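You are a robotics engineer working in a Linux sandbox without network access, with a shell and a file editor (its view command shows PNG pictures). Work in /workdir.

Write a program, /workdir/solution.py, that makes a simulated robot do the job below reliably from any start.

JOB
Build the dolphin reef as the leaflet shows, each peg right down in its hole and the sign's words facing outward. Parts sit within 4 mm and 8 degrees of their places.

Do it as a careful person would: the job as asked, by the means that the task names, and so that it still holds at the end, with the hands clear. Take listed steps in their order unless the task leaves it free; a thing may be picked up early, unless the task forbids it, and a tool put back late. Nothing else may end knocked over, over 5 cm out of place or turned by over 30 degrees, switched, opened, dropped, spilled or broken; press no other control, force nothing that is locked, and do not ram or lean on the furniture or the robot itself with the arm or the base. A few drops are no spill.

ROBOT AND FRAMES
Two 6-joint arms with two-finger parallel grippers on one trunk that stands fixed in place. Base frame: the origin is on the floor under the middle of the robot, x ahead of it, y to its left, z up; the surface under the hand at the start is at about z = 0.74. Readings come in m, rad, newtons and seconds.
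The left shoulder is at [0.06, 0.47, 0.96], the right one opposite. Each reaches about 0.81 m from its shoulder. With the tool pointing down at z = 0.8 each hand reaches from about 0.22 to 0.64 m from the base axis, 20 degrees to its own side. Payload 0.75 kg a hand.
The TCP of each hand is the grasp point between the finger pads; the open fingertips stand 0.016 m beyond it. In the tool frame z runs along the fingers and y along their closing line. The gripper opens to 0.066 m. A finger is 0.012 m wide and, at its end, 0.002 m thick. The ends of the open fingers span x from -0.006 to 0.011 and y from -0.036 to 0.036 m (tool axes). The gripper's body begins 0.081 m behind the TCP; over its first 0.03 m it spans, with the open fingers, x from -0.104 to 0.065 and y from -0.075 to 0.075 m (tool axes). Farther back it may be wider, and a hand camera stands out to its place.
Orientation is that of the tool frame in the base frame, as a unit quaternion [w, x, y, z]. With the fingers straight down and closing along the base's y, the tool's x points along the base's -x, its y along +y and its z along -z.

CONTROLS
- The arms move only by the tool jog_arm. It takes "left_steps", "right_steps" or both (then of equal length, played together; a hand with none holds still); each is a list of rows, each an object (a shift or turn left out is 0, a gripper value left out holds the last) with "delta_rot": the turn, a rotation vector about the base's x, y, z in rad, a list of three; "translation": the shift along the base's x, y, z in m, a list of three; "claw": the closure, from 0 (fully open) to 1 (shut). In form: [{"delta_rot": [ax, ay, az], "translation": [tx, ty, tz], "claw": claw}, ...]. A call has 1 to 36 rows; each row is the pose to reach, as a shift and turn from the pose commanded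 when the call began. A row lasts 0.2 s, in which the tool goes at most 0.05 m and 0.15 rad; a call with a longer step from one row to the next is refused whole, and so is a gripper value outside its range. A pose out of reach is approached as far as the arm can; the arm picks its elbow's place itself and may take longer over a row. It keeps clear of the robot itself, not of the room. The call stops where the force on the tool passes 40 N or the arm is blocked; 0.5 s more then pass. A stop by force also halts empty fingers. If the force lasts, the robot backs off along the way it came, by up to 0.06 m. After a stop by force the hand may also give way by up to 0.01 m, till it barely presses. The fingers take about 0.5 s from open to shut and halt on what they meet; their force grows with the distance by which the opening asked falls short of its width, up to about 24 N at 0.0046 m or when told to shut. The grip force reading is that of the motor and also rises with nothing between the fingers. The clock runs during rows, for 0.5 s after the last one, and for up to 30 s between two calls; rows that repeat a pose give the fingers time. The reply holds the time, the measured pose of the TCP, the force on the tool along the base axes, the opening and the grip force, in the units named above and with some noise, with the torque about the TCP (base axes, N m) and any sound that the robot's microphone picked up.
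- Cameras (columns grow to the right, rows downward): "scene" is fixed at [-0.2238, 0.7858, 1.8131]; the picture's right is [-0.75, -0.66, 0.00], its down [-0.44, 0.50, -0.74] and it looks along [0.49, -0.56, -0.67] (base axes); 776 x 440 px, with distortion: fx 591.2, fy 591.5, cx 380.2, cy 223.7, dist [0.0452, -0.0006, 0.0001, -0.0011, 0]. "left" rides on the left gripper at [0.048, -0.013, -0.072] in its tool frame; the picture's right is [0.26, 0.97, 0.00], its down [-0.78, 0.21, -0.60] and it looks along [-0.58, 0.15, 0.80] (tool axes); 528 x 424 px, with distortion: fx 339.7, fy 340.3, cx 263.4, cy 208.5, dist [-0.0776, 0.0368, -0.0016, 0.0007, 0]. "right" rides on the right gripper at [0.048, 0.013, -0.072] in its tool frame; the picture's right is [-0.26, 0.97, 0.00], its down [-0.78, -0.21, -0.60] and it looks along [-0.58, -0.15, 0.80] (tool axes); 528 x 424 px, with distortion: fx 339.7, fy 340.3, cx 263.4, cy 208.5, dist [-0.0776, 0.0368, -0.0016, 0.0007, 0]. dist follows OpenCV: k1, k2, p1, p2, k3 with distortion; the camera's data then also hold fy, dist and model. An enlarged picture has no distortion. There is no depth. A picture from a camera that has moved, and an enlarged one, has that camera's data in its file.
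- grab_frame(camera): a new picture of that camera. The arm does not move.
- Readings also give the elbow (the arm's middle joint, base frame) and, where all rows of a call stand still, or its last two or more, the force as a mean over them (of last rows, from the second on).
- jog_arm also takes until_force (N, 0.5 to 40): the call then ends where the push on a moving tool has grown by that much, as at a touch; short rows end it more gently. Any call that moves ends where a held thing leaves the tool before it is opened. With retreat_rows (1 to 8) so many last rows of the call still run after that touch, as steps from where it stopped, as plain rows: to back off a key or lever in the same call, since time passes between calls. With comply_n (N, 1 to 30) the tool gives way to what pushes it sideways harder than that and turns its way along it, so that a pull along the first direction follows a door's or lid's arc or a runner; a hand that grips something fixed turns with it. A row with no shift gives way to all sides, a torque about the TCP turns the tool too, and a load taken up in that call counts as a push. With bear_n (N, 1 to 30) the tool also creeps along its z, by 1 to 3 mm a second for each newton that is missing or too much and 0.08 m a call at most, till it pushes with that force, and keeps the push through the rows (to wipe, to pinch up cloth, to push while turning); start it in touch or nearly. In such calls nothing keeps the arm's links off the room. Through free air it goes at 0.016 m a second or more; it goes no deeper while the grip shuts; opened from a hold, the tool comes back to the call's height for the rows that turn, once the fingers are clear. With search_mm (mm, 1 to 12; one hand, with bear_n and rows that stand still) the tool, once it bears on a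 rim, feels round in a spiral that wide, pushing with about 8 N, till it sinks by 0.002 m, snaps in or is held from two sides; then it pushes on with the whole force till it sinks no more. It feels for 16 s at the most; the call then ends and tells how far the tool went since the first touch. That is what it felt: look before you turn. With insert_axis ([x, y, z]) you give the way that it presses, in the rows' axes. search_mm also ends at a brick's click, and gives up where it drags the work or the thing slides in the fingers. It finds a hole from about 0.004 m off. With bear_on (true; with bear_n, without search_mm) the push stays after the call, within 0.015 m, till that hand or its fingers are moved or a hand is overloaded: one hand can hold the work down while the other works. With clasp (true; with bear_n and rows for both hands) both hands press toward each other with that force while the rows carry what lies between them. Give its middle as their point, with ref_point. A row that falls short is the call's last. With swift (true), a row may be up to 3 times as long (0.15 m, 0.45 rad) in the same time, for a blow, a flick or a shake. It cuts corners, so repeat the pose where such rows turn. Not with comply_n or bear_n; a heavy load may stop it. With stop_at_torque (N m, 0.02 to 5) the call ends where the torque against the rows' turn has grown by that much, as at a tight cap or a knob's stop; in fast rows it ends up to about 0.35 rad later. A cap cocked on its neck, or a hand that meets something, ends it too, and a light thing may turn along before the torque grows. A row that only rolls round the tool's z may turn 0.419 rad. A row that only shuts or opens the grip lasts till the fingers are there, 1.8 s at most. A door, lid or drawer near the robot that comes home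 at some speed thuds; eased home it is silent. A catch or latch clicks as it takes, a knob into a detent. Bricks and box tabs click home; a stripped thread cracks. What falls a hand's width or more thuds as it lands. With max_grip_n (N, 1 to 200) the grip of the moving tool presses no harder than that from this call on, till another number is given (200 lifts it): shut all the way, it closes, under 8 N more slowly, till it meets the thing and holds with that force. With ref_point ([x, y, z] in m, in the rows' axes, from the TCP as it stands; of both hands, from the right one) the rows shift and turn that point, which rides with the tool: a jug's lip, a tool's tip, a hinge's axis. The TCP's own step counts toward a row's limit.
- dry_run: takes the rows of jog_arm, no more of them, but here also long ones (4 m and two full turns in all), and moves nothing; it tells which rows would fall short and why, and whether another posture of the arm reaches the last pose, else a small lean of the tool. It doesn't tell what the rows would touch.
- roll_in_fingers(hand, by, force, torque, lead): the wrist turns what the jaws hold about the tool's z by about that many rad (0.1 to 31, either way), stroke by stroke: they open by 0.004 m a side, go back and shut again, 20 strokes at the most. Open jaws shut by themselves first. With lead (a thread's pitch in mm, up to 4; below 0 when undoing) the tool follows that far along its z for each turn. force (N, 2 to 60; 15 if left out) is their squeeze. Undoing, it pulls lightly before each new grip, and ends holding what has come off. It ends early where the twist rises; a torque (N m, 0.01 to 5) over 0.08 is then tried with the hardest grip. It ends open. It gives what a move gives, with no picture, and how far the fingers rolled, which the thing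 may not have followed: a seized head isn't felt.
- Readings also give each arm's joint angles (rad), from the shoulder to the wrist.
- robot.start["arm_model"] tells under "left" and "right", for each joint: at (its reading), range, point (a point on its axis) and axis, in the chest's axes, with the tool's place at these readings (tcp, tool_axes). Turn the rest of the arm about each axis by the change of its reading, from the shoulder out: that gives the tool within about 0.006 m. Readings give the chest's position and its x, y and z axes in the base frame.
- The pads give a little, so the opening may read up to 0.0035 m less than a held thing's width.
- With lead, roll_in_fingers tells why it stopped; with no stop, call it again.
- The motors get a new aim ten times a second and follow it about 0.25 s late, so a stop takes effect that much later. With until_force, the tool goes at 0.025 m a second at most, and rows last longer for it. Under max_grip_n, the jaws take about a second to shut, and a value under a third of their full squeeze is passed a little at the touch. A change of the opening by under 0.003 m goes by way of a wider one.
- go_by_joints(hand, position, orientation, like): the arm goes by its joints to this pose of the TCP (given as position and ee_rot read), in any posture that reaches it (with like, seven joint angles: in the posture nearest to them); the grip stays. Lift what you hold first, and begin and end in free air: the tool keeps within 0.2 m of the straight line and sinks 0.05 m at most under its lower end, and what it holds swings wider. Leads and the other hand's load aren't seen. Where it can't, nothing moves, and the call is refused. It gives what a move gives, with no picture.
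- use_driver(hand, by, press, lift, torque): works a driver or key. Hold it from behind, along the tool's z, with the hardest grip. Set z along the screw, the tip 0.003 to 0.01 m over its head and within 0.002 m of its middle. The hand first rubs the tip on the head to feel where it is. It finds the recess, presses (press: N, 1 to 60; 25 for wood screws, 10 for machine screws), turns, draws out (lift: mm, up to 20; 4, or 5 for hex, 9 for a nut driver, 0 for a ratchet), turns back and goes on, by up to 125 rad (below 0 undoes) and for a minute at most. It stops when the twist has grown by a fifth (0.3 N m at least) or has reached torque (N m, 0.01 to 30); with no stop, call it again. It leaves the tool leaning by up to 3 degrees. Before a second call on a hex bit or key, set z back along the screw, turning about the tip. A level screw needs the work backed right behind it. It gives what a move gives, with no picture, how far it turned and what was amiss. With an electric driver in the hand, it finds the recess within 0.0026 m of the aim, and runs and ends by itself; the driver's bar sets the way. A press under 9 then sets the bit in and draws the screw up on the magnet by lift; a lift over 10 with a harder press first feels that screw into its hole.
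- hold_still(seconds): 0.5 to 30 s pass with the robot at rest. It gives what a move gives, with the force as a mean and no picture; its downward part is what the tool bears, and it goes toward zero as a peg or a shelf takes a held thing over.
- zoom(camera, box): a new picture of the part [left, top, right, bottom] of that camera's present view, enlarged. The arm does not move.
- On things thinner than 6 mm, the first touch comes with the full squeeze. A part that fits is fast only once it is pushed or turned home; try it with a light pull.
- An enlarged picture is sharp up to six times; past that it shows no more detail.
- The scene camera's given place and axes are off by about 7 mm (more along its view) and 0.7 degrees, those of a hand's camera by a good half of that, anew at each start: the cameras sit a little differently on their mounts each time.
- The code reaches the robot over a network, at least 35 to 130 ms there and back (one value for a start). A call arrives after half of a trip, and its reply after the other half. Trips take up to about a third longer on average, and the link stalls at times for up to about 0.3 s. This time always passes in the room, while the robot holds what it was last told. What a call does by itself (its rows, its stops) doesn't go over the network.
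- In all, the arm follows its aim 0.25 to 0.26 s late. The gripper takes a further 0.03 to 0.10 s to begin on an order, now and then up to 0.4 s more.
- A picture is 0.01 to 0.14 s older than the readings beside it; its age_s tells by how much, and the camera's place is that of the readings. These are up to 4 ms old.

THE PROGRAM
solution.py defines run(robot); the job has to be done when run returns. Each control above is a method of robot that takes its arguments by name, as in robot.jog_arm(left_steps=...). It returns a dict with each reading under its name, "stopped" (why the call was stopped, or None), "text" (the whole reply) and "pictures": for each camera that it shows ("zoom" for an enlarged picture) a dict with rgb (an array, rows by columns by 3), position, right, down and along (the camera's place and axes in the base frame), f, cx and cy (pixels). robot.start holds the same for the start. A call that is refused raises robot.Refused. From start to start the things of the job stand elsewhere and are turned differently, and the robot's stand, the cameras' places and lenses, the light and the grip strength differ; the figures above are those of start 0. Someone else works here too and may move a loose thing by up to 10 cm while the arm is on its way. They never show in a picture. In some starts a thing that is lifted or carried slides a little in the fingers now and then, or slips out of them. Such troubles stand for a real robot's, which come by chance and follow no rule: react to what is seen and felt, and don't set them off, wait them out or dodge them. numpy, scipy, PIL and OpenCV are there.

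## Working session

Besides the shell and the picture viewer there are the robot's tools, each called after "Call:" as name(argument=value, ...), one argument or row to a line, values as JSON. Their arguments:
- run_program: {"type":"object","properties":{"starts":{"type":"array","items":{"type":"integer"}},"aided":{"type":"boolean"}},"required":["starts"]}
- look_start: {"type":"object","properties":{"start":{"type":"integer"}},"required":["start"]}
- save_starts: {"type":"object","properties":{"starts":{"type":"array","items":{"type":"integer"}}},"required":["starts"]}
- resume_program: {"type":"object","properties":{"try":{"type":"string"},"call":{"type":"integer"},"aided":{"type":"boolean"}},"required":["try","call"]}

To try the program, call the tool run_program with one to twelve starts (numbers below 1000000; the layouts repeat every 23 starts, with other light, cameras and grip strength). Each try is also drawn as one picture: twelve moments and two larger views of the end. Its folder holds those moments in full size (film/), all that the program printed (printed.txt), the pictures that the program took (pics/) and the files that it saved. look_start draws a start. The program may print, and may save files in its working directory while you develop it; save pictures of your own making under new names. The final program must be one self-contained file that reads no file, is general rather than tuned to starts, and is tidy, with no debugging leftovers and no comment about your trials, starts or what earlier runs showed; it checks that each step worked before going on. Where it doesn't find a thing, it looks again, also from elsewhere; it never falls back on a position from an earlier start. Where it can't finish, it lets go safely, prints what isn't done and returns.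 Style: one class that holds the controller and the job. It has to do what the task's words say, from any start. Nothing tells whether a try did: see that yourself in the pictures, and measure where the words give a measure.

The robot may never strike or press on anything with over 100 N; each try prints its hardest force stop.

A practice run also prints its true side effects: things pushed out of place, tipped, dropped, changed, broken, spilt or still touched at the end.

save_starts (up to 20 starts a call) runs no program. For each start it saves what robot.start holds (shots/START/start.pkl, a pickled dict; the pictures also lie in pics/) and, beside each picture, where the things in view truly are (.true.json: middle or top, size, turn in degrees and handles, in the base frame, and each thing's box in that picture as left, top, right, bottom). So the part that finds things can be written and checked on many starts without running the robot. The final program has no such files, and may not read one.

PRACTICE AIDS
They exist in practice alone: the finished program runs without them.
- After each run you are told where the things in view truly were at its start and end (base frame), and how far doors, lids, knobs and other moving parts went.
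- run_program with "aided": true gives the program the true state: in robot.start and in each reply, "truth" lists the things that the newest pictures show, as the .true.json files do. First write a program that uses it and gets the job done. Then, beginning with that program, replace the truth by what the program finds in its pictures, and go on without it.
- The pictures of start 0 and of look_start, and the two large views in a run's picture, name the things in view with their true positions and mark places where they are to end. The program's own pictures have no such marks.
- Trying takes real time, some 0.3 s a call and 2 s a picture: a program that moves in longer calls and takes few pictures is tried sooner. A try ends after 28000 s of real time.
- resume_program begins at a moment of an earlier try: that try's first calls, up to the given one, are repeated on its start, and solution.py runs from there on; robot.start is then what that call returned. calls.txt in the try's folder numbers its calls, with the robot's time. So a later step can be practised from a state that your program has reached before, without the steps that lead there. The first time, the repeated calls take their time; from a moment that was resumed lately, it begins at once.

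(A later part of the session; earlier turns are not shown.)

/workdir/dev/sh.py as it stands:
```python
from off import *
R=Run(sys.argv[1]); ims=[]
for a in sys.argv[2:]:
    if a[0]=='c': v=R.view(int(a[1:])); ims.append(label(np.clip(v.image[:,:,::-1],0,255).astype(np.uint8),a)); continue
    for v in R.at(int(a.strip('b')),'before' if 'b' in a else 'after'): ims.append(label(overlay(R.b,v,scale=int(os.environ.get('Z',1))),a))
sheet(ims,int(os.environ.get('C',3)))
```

View /workdir/tmp/m.png

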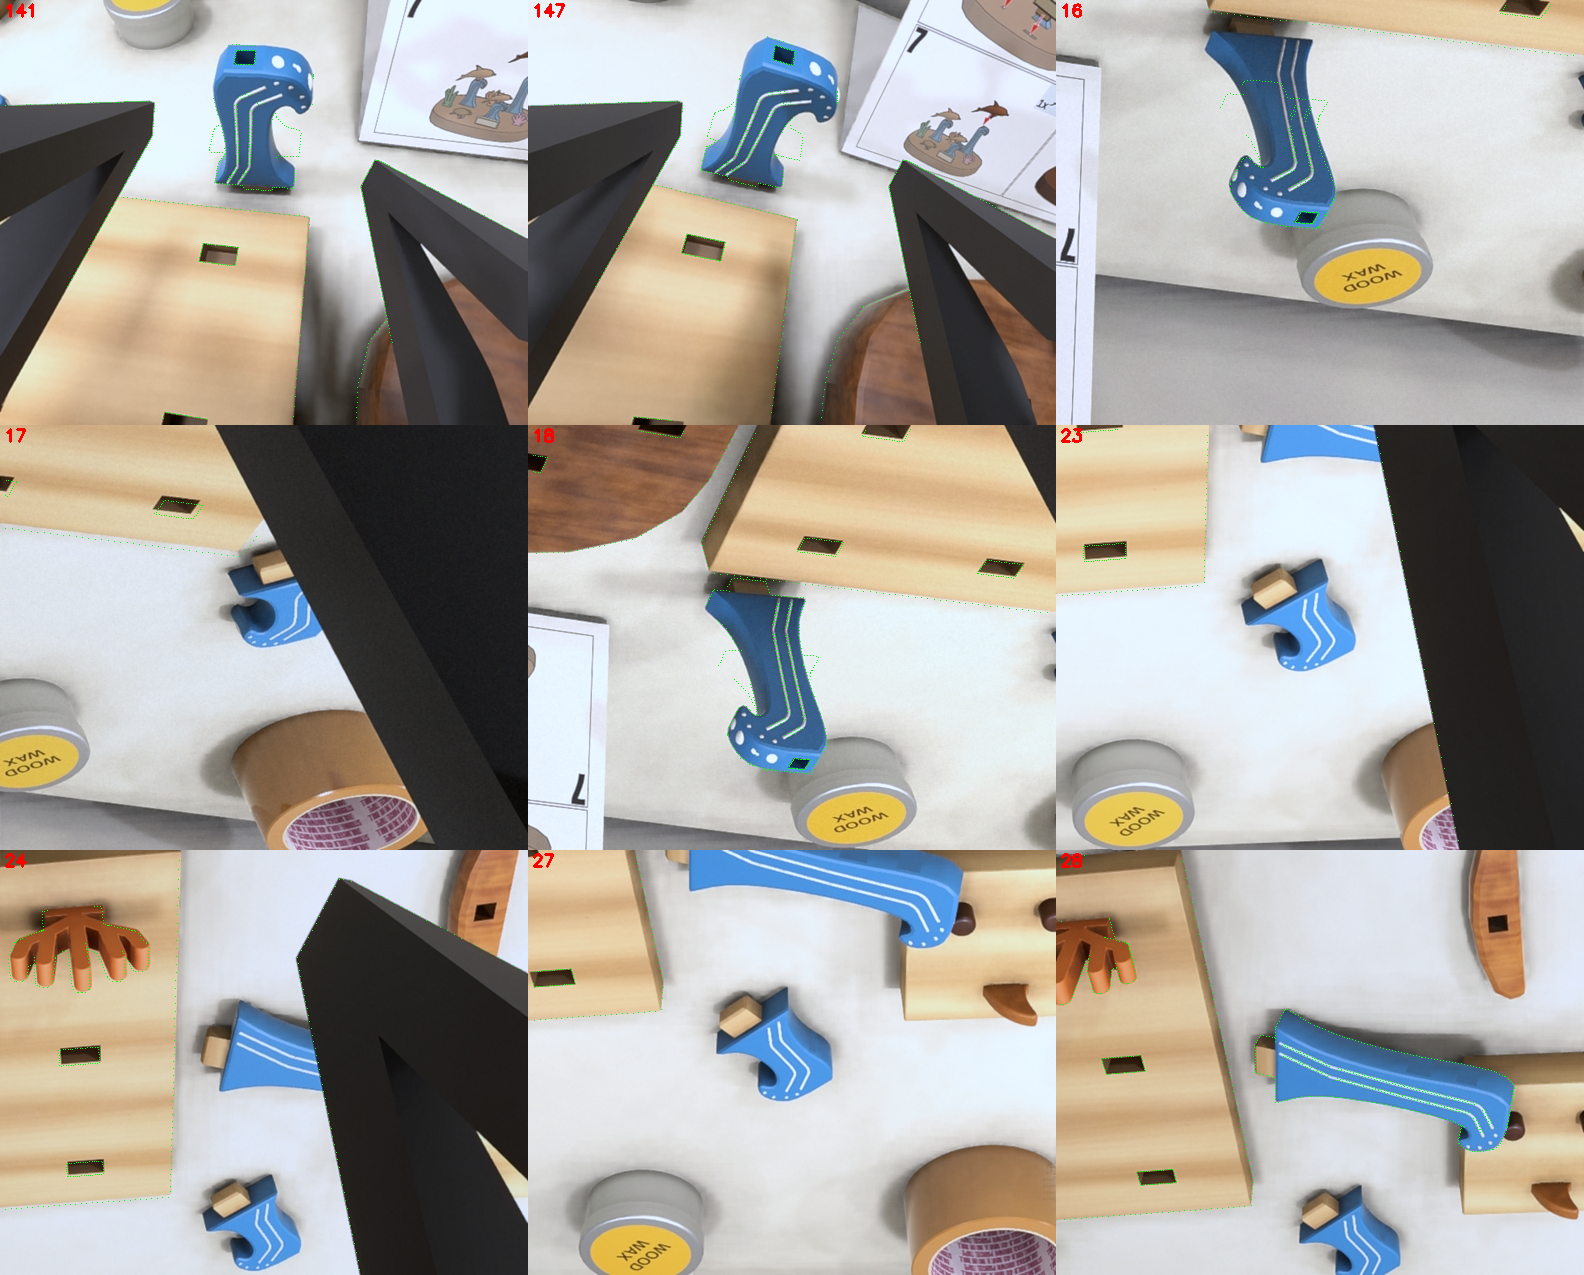

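```bash
cd /workdir && for s in 118 126; do grep -B10 "not where" runs/015_start$s/dev.txt | cut -c1-200; echo; done
```

```text
[49 89s]   fit#51 r seaweed 0.74 [ 0.  -0.2  0.1  0.1  0.3 -0.1]
[49 89s]  SEATED [  0.3   0.5 -12.9   0.   -0.    0. ]
[49 89s] INSTALL pink coral
[49 89s]  plan_pick 0.70 right 0.5s
[49 89s]  grasp right pink coral at [ 0.  0. 20.] z [-0.5  0.  -0.9] y [ 0. -1. -0.] open 32.00
[52 101s]   travel right [ -2.   5.  17.   5.  12. -21.] gap 30 0.2s
[53 101s]   fit#53 r all 0.35 [0.2 2.  1.1 0.2 0.  0. ]
[53 101s]   fit#54 r pink coral 0.00 [0. 0. 0. 0. 0. 0.]
[53 101s]   agree pink coral 0.00
[53 101s]   closed 31.80 of 12.00 
[53 101s] FAILED next_part Trouble('the pink coral is not where it was expected') ['f', 'next_part', 'install', 'install', 'pick', 'grasp', 'grasp', 'confirm']
--
[120 218s]   fit#113 l pink coral 0.53 [ 0.1 -0.1  0.1  0.7 -0.1 -0. ]
[120 218s]  SEATED [ -0.4   0.4 -12.9   0.6   0.2   0.2]
[120 218s] INSTALL orange coral
[120 218s]  plan_pick 8.17 right 1.1s
[120 218s]  grasp right orange coral at [12.1  0.  37. ] z [-0.6  0.3 -0.7] y [-0.7 -0.   0.7] open 60.15
[122 227s]   travel right [ -2.   3.  22.  11.   9. -10.] gap 30 0.1s
[123 227s]   fit#115 r all 0.51 [-1.2 -0.7 -0.3 -0.1  0.1  0.1]
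[123 227s]   fit#116 r orange coral 0.00 [0. 0. 0. 0. 0. 0.]
[123 227s]   agree orange coral 0.00
[123 227s]   closed 59.90 of 40.15 
[123 227s] FAILED next_part Trouble('the orange coral is not where it was expected') ['f', 'next_part', 'install', 'install', 'pick', 'grasp', 'grasp', 'confirm']
--
[149 270s]   fit#137 l orange coral 0.53 [ 0.7 -2.1  1.9  0.2 -0.1  0.2]
[149 270s]   agree orange coral 0.52
[149 270s]  forget orange coral by locate
[149 270s]   identify#138 [44.4 34.2 77.3] False orange coral 0.53 orange coral 0.53 orange coral 0.53 orange coral 0.53 0.9s
[149 270s]  plan_pick 7.27 left 3.2s
[149 270s]  grasp left orange coral at [-4.   0.  33.9] z [ 0.3  0.5 -0.8] y [-0.9 -0.  -0.4] open 66.00
[152 285s]   travel left [  4.   9.   9.  -0.  20. -26.] gap 30 0.1s
[153 285s]   fit#141 l orange coral 0.18 [0. 0. 0. 0. 0. 0.]
[153 285s]   agree orange coral 0.14
[153 285s]   closed 65.90 of 50.70 
[153 285s] FAILED next_part Trouble('the orange coral is not where it was expected') ['f', 'next_part', 'install', 'install', 'pick', 'grasp', 'grasp', 'confirm']

[66 118s]   fit#68 r seaweed 0.67 [-0.1 -0.1  0.   0.4  0.   0.3]
[66 118s]  SEATED [  0.3   0.2 -12.9   0.    0.    0.5]
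[66 118s] INSTALL pink coral
[66 118s]  plan_pick 0.89 right 0.5s
[66 118s]  grasp right pink coral at [ 0.  0. 20.] z [-0.6  0.  -0.8] y [ 0. -1. -0.] open 32.00
[69 131s]   travel right [ -4.   3.  21.   7.  11. -24.] gap 30 0.2s
[70 131s]   fit#70 r all 0.42 [ 0.2  3.1  0.1  0.3 -0.3 -0.3]
[70 131s]   fit#71 r pink coral 0.00 [0. 0. 0. 0. 0. 0.]
[70 131s]   agree pink coral 0.00
[70 131s]   closed 32.10 of 12.00 
[70 131s] FAILED next_part Trouble('the pink coral is not where it was expected') ['f', 'next_part', 'install', 'install', 'pick', 'grasp', 'grasp', 'confirm']
--
[165 318s]   fit#146 l pink coral 0.51 [-0.2 -0.4 -0.7  0.6 -0.1 -0.5]
[165 318s]  SEATED [ -0.2   0.2 -12.9   0.4  -0.2  -0.4]
[165 318s] INSTALL orange coral
[165 318s]  plan_pick 7.27 right 0.6s
[165 318s]  grasp right orange coral at [12.1  0.  37. ] z [-0.7  0.2 -0.7] y [-0.7 -0.   0.7] open 60.15
[168 327s]   travel right [-2.  1. 24. 10.  9. -9.] gap 30 0.1s
[169 327s]   fit#148 r all 0.45 [-3.3  0.2  0.3  0.1  0.3  0.2]
[169 327s]   fit#149 r orange coral 0.00 [0. 0. 0. 0. 0. 0.]
[169 327s]   agree orange coral 0.00
[169 327s]   closed 60.30 of 40.15 
[169 327s] FAILED next_part Trouble('the orange coral is not where it was expected') ['f', 'next_part', 'install', 'install', 'pick', 'grasp', 'grasp', 'confirm']
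```

```bash
cd /workdir && Z=1 C=3 ./py dev/sh.py 015_start118 54 116 137 141 140 136; cp tmp/m.png tmp/m1.png;  Z=1 C=3 ./py dev/sh.py 015_start126 71 149; grep -n "coral" runs/015_start118/dev.txt | grep -i "ident" | cut -c1-200; cat runs/015_start118/printed.txt | cut -c1-400; ls runs/015_start118
```

```text
8:[5 15s]   identify#7 [ 85.6 -21.6  76. ] False coral board 0.17 coral board 0.11 coral board 0.11 coral board 0.10 1.1s
9:[5 15s]   identify#8 [ 73.6 -31.2  76. ] True coral board 0.49 coral board 0.18 coral board 0.14 coral board 0.10 1.0s
92:[63 115s]   identify#60 [44.4 32.  76. ] False pink coral 0.41 pink coral 0.40 pink coral 0.38 pink coral 0.34 2.9s
93:[64 115s]   identify#61 [44.4 26.8 76. ] False pink coral 0.40 pink coral 0.36 pink coral 0.35 pink coral 0.35 2.8s
100:[72 136s]   identify#68 [45.2 24.  76. ] True pink coral 0.50 pink coral 0.49 pink coral 0.49 pink coral 0.49 2.7s
106:[75 143s]   identify#72 [43.9 24.  77.4] False pink coral 0.50 pink coral 0.50 pink coral 0.50 pink coral 0.50 2.8s
183:[133 240s]   identify#122 [ 54. -16.  76.] False orange coral 0.4s
184:[134 240s]   identify#123 [47.6 50.  76. ] False orange coral 0.26 orange coral 0.26 orange coral 0.24 orange coral 0.24 2.7s
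185:[135 240s]   identify#124 [ 49.6 -13.6  76. ] False orange coral 0.3s
188:[138 248s]   identify#127 [ 54.8 -16.   76. ] False orange coral 0.3s
189:[139 248s]   identify#128 [ 63.6 -34.8  76. ] False orange coral 0.11 orange coral 0.11 orange coral 0.08 orange coral 0.06 0.7s
193:[143 260s]   identify#131 [63.6 -6.4 76. ] False orange coral 0.4s
196:[146 265s]   identify#134 [45.2 34.4 76. ] True orange coral 0.58 orange coral 0.58 orange coral 0.55 orange coral 0.55 0.6s
202:[149 270s]   identify#138 [44.4 34.2 77.3] False orange coral 0.53 orange coral 0.53 orange coral 0.53 orange coral 0.53 0.9s
[53] Trouble: the pink coral is not where it was expected.
[123] Trouble: the orange coral is not where it was expected.
[153] Trouble: the orange coral is not where it was expected.
[379] Trouble: no hand can get the turtle to its hole.
[385] Trouble: no hand can get the turtle to its hole.
[391] Trouble: no hand can get the turtle to its hole.
[397] Trouble: no hand can get the turtle to its hole.
[403] Trouble: no hand can get the turtle to its hole.
[409] Trouble: no hand can get the turtle to its hole.
[415] Trouble: no hand can get the turtle to its hole.
[421] Trouble: no hand can get the turtle to its hole.
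[427] Trouble: no hand can get the turtle to its hole.
Not done: turtle, small dolphin, medium dolphin, large dolphin.
sea 1 l p1 49s | pincor 1 r p0 12s | pincor 8 lr p1 113s | oracor 8 r p0 9s | oracor 7 l p0 53s | oracor 7 l p1 63s | showav 11 lr p2 103s | medwav 2 l p1 76s | talwav 9 lr p1 95s | sig 0 r p1 54s | tur 0  p0 14s | tur 0  p0 2s | tur 0  p0 2s | tur 0  p0 2s | tur 0  p0 2s | tur 0  p0 2s | tur 0  p0 1s | tur 0  p0 2s | tur 0  p0 2s
real 1061 s, cpu 116 s
calls.txt
dev.txt
film
film.png
log.pkl
pics
printed.txt
snaps.pkl
solution.py
```

View /workdir/tmp/m1.png

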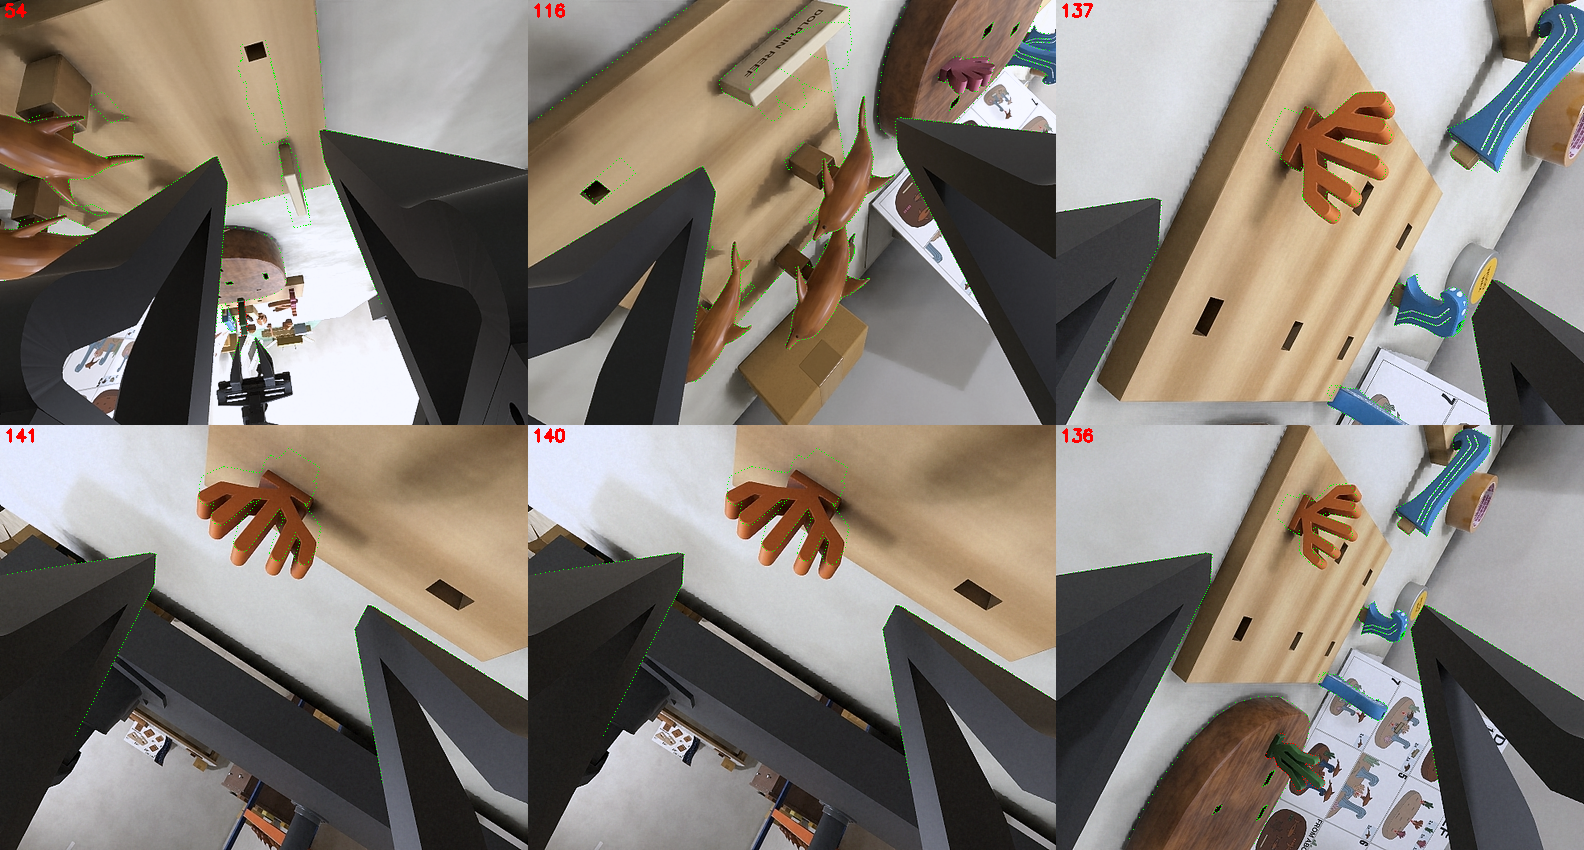

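```bash
cd /workdir && awk '/INSTALL short wave/{p=1} /INSTALL medium wave/{p=0} p' runs/015_start126/dev.txt | grep -v "line jog\|line hold\| all \|agree base" | cut -c1-170 | head -120
```

```text
[232 436s] INSTALL short wave
[232 436s]  inspect short wave
[233 442s]   travel left [ 6.  7. 12. -7.  9.  8.] gap 30 0.1s
[235 442s]   fit#204 l short wave 0.73 [-0.7 -0.2  0.3 -0.1 -0.4  0.9]
[235 442s]   agree short wave 0.73
[235 442s]  plan_pick 11.42 left 1.5s
[235 442s]  grasp left short wave at [-1.  0. 48.] z [ 0.9  0.  -0.5] y [0. 1. 0.] open 38.00
[237 450s]   travel left [  0.  10.  11.  12.   9. -18.] gap 30 0.0s
[238 450s]   fit#207 l short wave 0.75 [-0.2 -1.2 -0.1  0.   0.  -0. ]
[238 450s]   agree short wave 0.79
[241 454s]   fit#210 l short wave 0.71 [0.5 0.1 0.6 0.3 0.1 0.6]
[241 454s]   agree short wave 0.80
[242 456s]   closed 17.40 of 18.00 [-1.   0.  -0.1  0.  -0.3  0. ]
[244 458s]   fit#213 l short wave 0.66 [-3.3 -0.  -0.1 -0.6  3.2  2.9]
[244 458s]   hold [-1.4 -0.6  0.2  2.2 -3.5  2. ] 17.40
[245 465s]   travel left [  7.   5.  17.  15.  12. -15.] gap 30 0.1s
[246 465s]   fit#216 l short wave 0.75 [ 0.4  0.1  0.   0.5 -1.4 -0.6]
[246 465s]   hold [-1.8 -0.3  1.   2.  -2.1  1.2] 17.40
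[246 465s]  grasp right short wave at [-1.  0. 13.] z [-0.6  0.  -0.8] y [0. 1. 0.] open 38.00
[249 474s]   travel right [ 7.  6. 12.  8. 15. 24.] gap 20 0.1s
[250 474s]   fit#219 r short wave 0.43 [ 0.6 -0.8  0.9 -0.2 -1.8 -0.3]
[250 474s]   agree short wave 0.43
[253 478s]   fit#222 r short wave 0.44 [ 0.5 -0.2  0.  -0.1 -0.2 -0.4]
[253 478s]   agree short wave 0.51
[254 479s]   closed 17.50 of 18.00 [-0.5  0.   0.2  0.   0.2  0. ]
[257 483s]   fit#225 r short wave 0.49 [-0.2 -0.3 -0.1  0.1  0.2 -1.2]
[257 483s]   fit#226 r short wave 0.56 [-3.2 -4.7 -1.2 -4.1  2.7 -1.9]
[257 483s]   hold [-1.3  3.8 -2.6 -1.9 -2.4 -4.1] 17.50
[258 487s]   travel right [ 5.  8. 12.  7.  9. 16.] gap 22 0.0s
[260 496s]   travel left [ 12.   9.  10. -11.   9.  19.] gap 30 0.1s
[263 497s]   fit#231 r short wave 0.48 [ 0.4  0.4 -0.3  0.5 -0.5  0.7]
[263 497s]   fit#232 r short wave 0.53 [ 3.2  1.   1.5  0.8 -2.9  2.5]
[263 497s]   hold [-0.4  3.   0.1 -3.   0.4 -1.6] 17.50
[264 500s]    move_peg 7.00 [-0.5  0.4  7.2  0.2  0.1  0.2] [6.5, 2.5, 0.7]
[266 500s]   fit#236 l short wave 0.47 [-1.   0.1  0.2 -0.   0.8 -0.2]
[266 500s]   fit#237 l short wave 0.47 [-1.   0.1  0.2 -0.   1.  -0.4]
[266 500s]    watch_peg [-1.3  0.1  7.   0.2  0.9  0.1] hold [-0.9  3.  -0.2 -2.9 -0.5 -1.8]
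[266 500s]    line_up [-1.3  0.1  7.   0.2  0.9  0.1]
[269 505s]    move_peg -10.00 [-2.2  1.8 -0.2  0.7  0.8 -0. ] [-14.6, -8.9, 10.6]
[270 506s]    move_peg 7.00 [-0.5  0.6  9.1  0.2  0.2  0.1] [1.4, 0.0, 0.7]
[272 506s]   fit#241 l short wave 0.50 [-0.   0.6  0.2  0.2 -0.2 -0.1]
[272 506s]   fit#242 l short wave 0.50 [-0.   0.7  0.2  0.3 -0.2 -0.1]
[272 506s]    watch_peg [-0.7  1.   9.2  0.4  0.   0.1] hold [-0.9  2.5 -0.1 -2.7 -0.3 -1.7]
[272 506s]    line_up [-0.7  1.   9.2  0.4  0.   0.1]
[278 514s]    move_peg -10.00 [-2.3  1.   0.   0.2  0.9  0. ] [-8.6, -6.5, 11.4]
[279 516s]    move_peg 7.00 [ 0.1  0.9  6.3  0.2  0.1 -0. ] [-0.8, -0.6, 0.2]
[281 516s]   fit#246 l short wave 0.50 [ 0.   0.2  0.   0.1 -0.1  0. ]
[281 516s]   fit#247 l short wave 0.50 [ 0.   0.2  0.   0.1 -0.1  0. ]
[281 516s]    watch_peg [ 0.2  0.9  6.3  0.3 -0.1  0.1] hold [-0.9  2.4 -0.1 -2.7 -0.3 -1.6]
[281 516s]    line_up [ 0.2  0.9  6.3  0.3 -0.1  0.1]
[284 520s]    move_peg -10.00 [-2.3  2.4 -0.   0.7  0.7 -0.2] [-14.8, -10.1, 11.8]
[285 522s]    move_peg 7.00 [-0.4  1.5  7.8  0.2  0.1 -0.1] [2.8, 1.1, 0.0]
[287 522s]   fit#251 l short wave 0.51 [-0.1  0.2  0.   0.1 -0.  -0. ]
[287 522s]   fit#252 l short wave 0.51 [-0.1  0.2  0.   0.1 -0.  -0. ]
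[287 522s]    watch_peg [-0.4  1.5  7.8  0.3  0.1 -0.1] hold [-0.9  2.3 -0.1 -2.6 -0.2 -1.5]
[287 522s]    line_up [-0.4  1.5  7.8  0.3  0.1 -0.1]
[289 526s]    move_peg -10.00 [-2.2  2.2 -0.2  0.3  0.6 -0.1] [-17.8, -10.6, 11.9]
[290 527s]    move_peg 7.00 [ 0.5  0.8  7.   0.1  0.  -0.3] [-0.5, -0.4, 0.0]
[292 527s]   fit#256 l short wave 0.51 [ 0.   0.3 -0.   0.1 -0.2 -0.1]
[292 527s]   fit#257 l short wave 0.52 [ 0.   0.4 -0.   0.2 -0.2 -0.2]
[292 527s]    watch_peg [ 0.4  0.9  6.9  0.2 -0.2 -0.3] hold [-0.8  2.1 -0.1 -2.5 -0.1 -1.5]
[292 527s]    line_up [ 0.4  0.9  6.9  0.2 -0.2 -0.3]
[295 532s]    move_peg -10.00 [-2.3  2.5 -0.2  0.6  0.4 -0.2] [-17.3, -10.9, 10.3]
[296 534s]    move_peg 7.00 [-0.5 -0.4  5.7 -0.   0.1  0.1] [12.6, 6.7, -1.2]
[298 534s]   fit#261 l short wave 0.52 [ 0.   0.   0.2 -0.   0.   0. ]
[298 534s]   fit#262 l short wave 0.52 [ 0.   0.1  0.2 -0.   0.   0. ]
[298 534s]    watch_peg [-0.4 -0.5  5.8 -0.   0.1  0.1] hold [-0.9  2.1  0.  -2.5 -0.1 -1.5]
[298 534s]    line_up [-0.4 -0.5  5.8 -0.   0.1  0.1]
[303 546s]    move_peg -10.00 [-2.1  2.2  0.   0.5  0.6 -0.3] [-17.5, -10.8, 11.3]
[304 547s]    move_peg 7.00 [-0.1  0.6  7.9  0.2 -0.  -0.1] [3.2, 0.5, -0.4]
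[306 547s]   fit#266 l short wave 0.51 [-0.1  0.1  0.   0.  -0.  -0. ]
[306 547s]   fit#267 l short wave 0.51 [-0.1  0.1  0.   0.  -0.  -0. ]
[306 547s]    watch_peg [-0.2  0.6  7.9  0.2 -0.  -0.1] hold [-0.9  2.1 -0.  -2.5 -0.1 -1.5]
[306 547s]    line_up [-0.2  0.6  7.9  0.2 -0.  -0.1]
[311 556s]    move_peg -10.00 [-2.4  4.   0.2  0.7  0.8 -0.4] [-5.6, -4.5, 10.3]
[312 558s]    move_peg 7.00 [-0.4 -0.4  6.4 -0.   0.1 -0.1] [5.2, 1.8, -0.5]
[314 558s]   fit#271 l short wave 0.51 [ 0.   0.1 -0.   0.1 -0.   0. ]
[314 558s]   fit#272 l short wave 0.51 [ 0.1  0.1 -0.   0.1 -0.  -0. ]
[314 558s]    watch_peg [-0.3 -0.4  6.2  0.   0.1  0. ] hold [-0.8  2.   0.  -2.4 -0.  -1.5]
[314 558s]    line_up [-0.3 -0.4  6.2  0.   0.1  0. ]
[319 566s]    move_peg -10.00 [-2.4 -0.7 -0.5  0.2  0.6  0.4] [-7.3, -6.8, 13.6]
[320 567s]    move_peg 7.00 [-0.5 -0.1  6.5  0.  -0.   0.1] [1.5, -0.2, -0.5]
[322 567s]   fit#276 l short wave 0.58 [ 0.6  1.1  0.1  0.3 -1.4 -0.2]
[322 567s]    watch_peg [ 0.3  0.8  6.6  0.4 -1.5  0. ] hold [-0.7  1.2  0.3 -2.1  1.4 -1.3]
[322 567s]    line_up [ 0.3  0.8  6.6  0.4 -1.5  0. ]
[327 574s]    move_peg -10.00 [-1.5  3.2  0.2  0.5  0.6 -0.1] [0.9, -1.6, 10.8]
[328 576s]    move_peg 7.00 [-0.1  0.2  4.8 -0.2 -0.1 -0.4] [0.7, -0.2, -0.8]
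[330 576s]   fit#280 l short wave 0.58 [ 0.   0.  -0.  -0.  -0.1  0.1]
[330 576s]    watch_peg [-0.  -0.1  4.8 -0.2 -0.3 -0.2] hold [-0.7  1.2  0.3 -2.2  1.5 -1.3]
[330 576s]    line_up [-0.  -0.1  4.8 -0.2 -0.3 -0.2]
[343 598s]    move_peg -10.00 [-1.7  0.2 -0.6  0.1  0.3 -0. ] [-5.4, -6.5, 13.3]
[343 598s] FAILED next_part Trouble('the peg of the short wave does not go into its hole') ['f', 'next_part', 'install', 'install', 'insert']
[343 598s] RECOVER True
[348 604s]   fit#283 r short wave 0.63 [ 0.3 -0.1 -0.  -0.  -0.6 -0. ]
[348 604s]   hold [-0.5  1.3  0.4 -2.2  2.1 -1.3] 17.50
[348 604s] INSTALL short wave
[349 612s]   travel left [ 0. -3. 17.  0. 15.  0.] gap 30 0.1s
[350 613s]   travel right [ 5.  8. 12.  8.  9. 16.] gap 21 0.1s
[351 621s]   travel left [ 12.   9.  10. -11.   9.  19.] gap 30 0.1s
[353 621s]   fit#288 r short wave 0.62 [ 0.  -0.1  0.   0.  -0.   0.1]
[353 621s]   hold [-0.5  1.3  0.4 -2.3  2.1 -1.2] 17.50
[354 623s]    move_peg 7.00 [-0.   0.2  7.3  0.1 -0.1  0.1] [-1.0, 0.2, -0.3]
[356 623s]   fit#292 l short wave 0.56 [-0.4  0.1  0.1 -0.   0.3 -0.1]
[356 623s]    watch_peg [-0.5  0.3  7.4  0.1  0.2  0.1] hold [-0.7  1.3  0.3 -2.2  1.8 -1.3]
[356 623s]    line_up [-0.5  0.3  7.4  0.1  0.2  0.1]
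[360 628s]    move_peg -10.00 [-2.4  3.8  0.1  0.6  0.6 -0.2] [-9.3, -5.4, 10.7]
[361 630s]    move_peg 7.00 [ 0.4 -1.   6.1 -0.1  0.1  0.2] [-5.8, -2.3, -0.3]
[363 630s]   fit#296 l short wave 0.56 [-0.1  0.  -0.1  0.   0.  -0. ]
[363 630s]    watch_peg [ 0.3 -1.2  6.1 -0.   0.1  0.2] hold [-0.7  1.4  0.3 -2.2  1.8 -1.3]
[363 630s]    line_up [ 0.3 -1.2  6.1 -0.   0.1  0.2]
[372 645s]    move_peg -10.00 [-2.6  3.5  0.1  0.7  1.  -0.2] [-5.3, -3.1, 9.6]
[373 646s]    move_peg 7.00 [ 0.4 -0.8  4.3 -0.1 -0.2  0.1] [0.2, 0.9, -0.6]
[375 646s]   fit#300 l short wave 0.55 [-0.   0.   0.1 -0.  -0.   0. ]
[375 646s]   fit#301 l short wave 0.54 [-0.   0.   0.1 -0.  -0.   0.1]
[375 646s]    watch_peg [ 0.4 -0.8  4.3 -0.1 -0.2  0.2] hold [-0.8  1.4  0.3 -2.3  1.8 -1.3]
[375 646s]    line_up [ 0.4 -0.8  4.3 -0.1 -0.2  0.2]
[382 657s]    move_peg -10.00 [ -0.5  -1.3 -10.6  -0.2   0.    0.3] [-7.5, -4.3, 4.5]
[383 658s]    move_peg -18.00 [ -0.8  -0.8 -12.7   0.    0.2   0.2] [-3.3, -4.7, 11.8]
[385 658s]   fit#305 l short wave 0.60 [-0.3  0.2 -0.3  0.   0.  -0. ]
[385 658s]    watch_peg [ -0.9  -1.4 -12.8   0.2   0.3   0.1] hold [-0.7  1.5  0.1 -2.3  1.8 -1.2]
```

```bash
cd /workdir && Z=2 C=2 ./py dev/sh.py 015_start126 222 226 242; awk '/INSTALL short wave/{p=1} /INSTALL medium wave/{p=0} p' runs/015_start126/dev.txt | grep "line\|move_peg -10" | cut -c1-170 | head -60
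```

```text
[266 500s]    line_up [-1.3  0.1  7.   0.2  0.9  0.1]
[267 502s]     line jog_ [ 0.7 -0.6  0.9  0.2  0.  -0. ] lag [ 2.4 20.6  4.2  1.  -1.7  3.2]
[268 503s]     line jog_ [-0.7 -0.3 -0.1  0.2  0.4 -0.5] lag [ 1.6 20.1 -0.2 -3.6  4.5  4.1]
[269 505s]    move_peg -10.00 [-2.2  1.8 -0.2  0.7  0.8 -0. ] [-14.6, -8.9, 10.6]
[272 506s]    line_up [-0.7  1.   9.2  0.4  0.   0.1]
[273 509s]     line jog_ [ 1.  -1.3  0.1 -0.1 -0.8  0.2] lag [ 3.4 19.7  8.3  2.1 -9.7  0.8]
[274 510s]     line jog_ [ 0.3  0.9  0.4  0.1 -0.4 -0.4] lag [-1.9 20.   8.4  4.5 -6.4 -2. ]
[275 511s]     line jog_ [ 0.2  0.9  0.2  0.1 -0.2 -0.4] lag [-1.4 20.6  6.5  2.1  4.  -3.1]
[276 512s]     line jog_ [ 0.1  0.8  0.2 -0.  -0.1 -0.5] lag [-1.  20.7  6.   0.7  6.8 -7.9]
[277 513s]     line jog_ [-0.3 -0.9 -0.3 -0.  -0.   0.2] lag [-0.7 19.4  6.  -3.1  2.4 -2.7]
[278 514s]    move_peg -10.00 [-2.3  1.   0.   0.2  0.9  0. ] [-8.6, -6.5, 11.4]
[281 516s]    line_up [ 0.2  0.9  6.3  0.3 -0.1  0.1]
[282 518s]     line jog_ [-0.  -1.1  3.   0.2 -0.3  0.2] lag [ 2.5 23.9  0.3 -3.2  2.1  8.7]
[283 519s]     line jog_ [ 1.  -1.3 -0.  -0.1 -0.3 -0.1] lag [-2.3 21.2 -1.4 -0.7 -0.7  6.6]
[284 520s]    move_peg -10.00 [-2.3  2.4 -0.   0.7  0.7 -0.2] [-14.8, -10.1, 11.8]
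[287 522s]    line_up [-0.4  1.5  7.8  0.3  0.1 -0.1]
[288 524s]     line jog_ [ 0.7 -1.6 -0.1 -0.  -0.4 -0.2] lag [ 2.  21.3 -1.7 -7.   4.2  3.4]
[289 526s]    move_peg -10.00 [-2.2  2.2 -0.2  0.3  0.6 -0.1] [-17.8, -10.6, 11.9]
[292 527s]    line_up [ 0.4  0.9  6.9  0.2 -0.2 -0.3]
[293 529s]     line jog_ [-1.6 -0.4  3.2  0.7 -0.2  0.3] lag [ 2.1 24.3  1.5 -2.2  2.3  7.7]
[294 530s]     line jog_ [-0.2 -0.5 -0.   0.  -0.1 -0.3] lag [-1.9 20.8 -0.3 -5.7  0.6  5.4]
[295 532s]    move_peg -10.00 [-2.3  2.5 -0.2  0.6  0.4 -0.2] [-17.3, -10.9, 10.3]
[298 534s]    line_up [-0.4 -0.5  5.8 -0.   0.1  0.1]
[299 536s]     line jog_ [ 1.2 -0.8  3.9  0.2 -0.4  0.4] lag [ 2.4 23.4  4.2 -0.2 -4.8  6.9]
[300 537s]     line jog_ [ 0.5 -0.2  2.4  0.1 -0.1 -0.1] lag [ 2.8 23.3  2.6 -1.5 -3.5  7.3]
[301 543s]     line hold [ 0.7 -1.7  0.2 -0.2 -0.2 -0.1] lag [ 2.  21.5 -1.  -2.4 -2.7  7.3]
[302 544s]     line jog_ [ 0.7 -1.4 -0.1 -0.2 -0.2 -0.2] lag [-4.8 21.7 -1.4 -1.  -3.6  2.2]
[303 546s]    move_peg -10.00 [-2.1  2.2  0.   0.5  0.6 -0.3] [-17.5, -10.8, 11.3]
[306 547s]    line_up [-0.2  0.6  7.9  0.2 -0.  -0.1]
[307 549s]     line jog_ [-0.5  0.2  2.1  0.3 -0.2 -0.1] lag [ 2.5 22.7  3.2 -3.2 -0.8 -0.7]
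[308 550s]     line jog_ [-0.2  1.4  0.5  0.6 -0.3 -0.3] lag [-4.3 21.2  2.8  2.5  2.6 -3.5]
[309 553s]     line hold [-0.1  1.3  0.1  0.5 -0.2 -0.3] lag [-3.9 20.5  2.5  0.7  2.7 -3.5]
[310 554s]     line hold [-0.3  1.4  0.1  0.4 -0.2 -0.4] lag [-3.9 19.9  2.9 -0.6  2.6 -3.6]
[311 556s]    move_peg -10.00 [-2.4  4.   0.2  0.7  0.8 -0.4] [-5.6, -4.5, 10.3]
[314 558s]    line_up [-0.3 -0.4  6.2  0.   0.1  0. ]
[315 560s]     line jog_ [-0.8 -1.9  1.8 -0.1 -0.2  0.1] lag [ 2.  19.9  4.2 -5.8 -4.4  2.3]
[316 561s]     line jog_ [-0.6 -1.5  0.5 -0.1 -0.3  0. ] lag [-4.6 18.4  4.   0.4 -4.5 -0.2]
[317 562s]     line jog_ [-0.4 -1.3  0.2 -0.1 -0.3 -0. ] lag [-4.7 18.3  4.5  2.5 -5.8 -2.7]
[318 564s]     line hold [-0.3 -1.2 -0.  -0.1 -0.3 -0. ] lag [-4.3 17.7  4.8  2.2 -5.7 -2.6]
[319 566s]    move_peg -10.00 [-2.4 -0.7 -0.5  0.2  0.6  0.4] [-7.3, -6.8, 13.6]
[322 567s]    line_up [ 0.3  0.8  6.6  0.4 -1.5  0. ]
[323 569s]     line jog_ [ 2.   0.8  3.3  0.2 -1.3 -0.1] lag [-2.5 22.9  4.   0.9 -2.5  1.8]
[324 570s]     line jog_ [ 1.7  0.3  0.8 -0.2 -1.1 -0.3] lag [-2.9 20.7  4.6  5.1 -3.8 -7.7]
[325 571s]     line jog_ [ 1.5  0.5  0.2 -0.1 -0.9 -0.1] lag [-2.6 19.9  4.7  5.3 -4.4 -7.4]
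[326 573s]     line hold [ 1.4  0.7  0.2 -0.1 -0.9 -0.1] lag [-2.6 19.5  5.5  5.4 -4.3 -7.4]
[327 574s]    move_peg -10.00 [-1.5  3.2  0.2  0.5  0.6 -0.1] [0.9, -1.6, 10.8]
[330 576s]    line_up [-0.  -0.1  4.8 -0.2 -0.3 -0.2]
[331 578s]     line jog_ [-1.4  0.3  3.9  0.3 -0.2  0.1] lag [ 2.4 20.3  0.2  1.1 -2.5 -5.3]
[332 579s]     line jog_ [-1.7  0.7  2.2  0.6 -0.2  0.3] lag [ 1.6 19.9  0.9  3.  -2.7 -0.3]
[333 585s]     line hold [-2.5  0.3  0.9  0.6 -0.2  0.2] lag [-0.5 18.  -0.4  1.   1.9  0.6]
[334 586s]     line jog_ [-0.1  1.3  0.7  0.3 -0.2 -0.1] lag [-3.9 18.4 -0.2  3.7  5.9 -0.5]
[335 587s]     line jog_ [-2.2 -0.1  1.2  0.2 -0.  -0. ] lag [ 0.1 19.4 -0.5  3.   5.1 -1.8]
[336 588s]     line jog_ [-0.8  1.5  1.4  0.2  0.2 -0.2] lag [-3.  19.4 -0.7 -1.7  4.2  1.6]
[337 588s]     line jog_ [-1.6  0.   0.9  0.1  0.1  0. ] lag [ 2.  19.1 -1.  -0.6  2.4  0.7]
[338 590s]     line jog_ [-1.4  0.1  0.6  0.1 -0.1 -0.1] lag [-5.2 19.4  0.1  5.3 -5.  -6.5]
[339 590s]     line jog_ [-1.3  2.1  1.6  0.4  0.3 -0.2] lag [-2.9 20.  -0.1 -2.4 -2.8  2. ]
[340 592s]     line jog_ [-1.4  0.7  1.   0.3  0.   0. ] lag [ 2.2 19.7  0.3 -2.5  2.6 -0.3]
[341 595s]     line hold [-1.5  0.   0.2  0.1  0.   0.1] lag [ 1.7 18.7 -0.2 -2.3  1.8 -0.1]
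[342 596s]     line jog_ [-1.   0.1 -0.2  0.1 -0.1  0.1] lag [-4.6 18.7  0.4  2.  -5.9 -1.5]
[343 598s]    move_peg -10.00 [-1.7  0.2 -0.6  0.1  0.3 -0. ] [-5.4, -6.5, 13.3]
```

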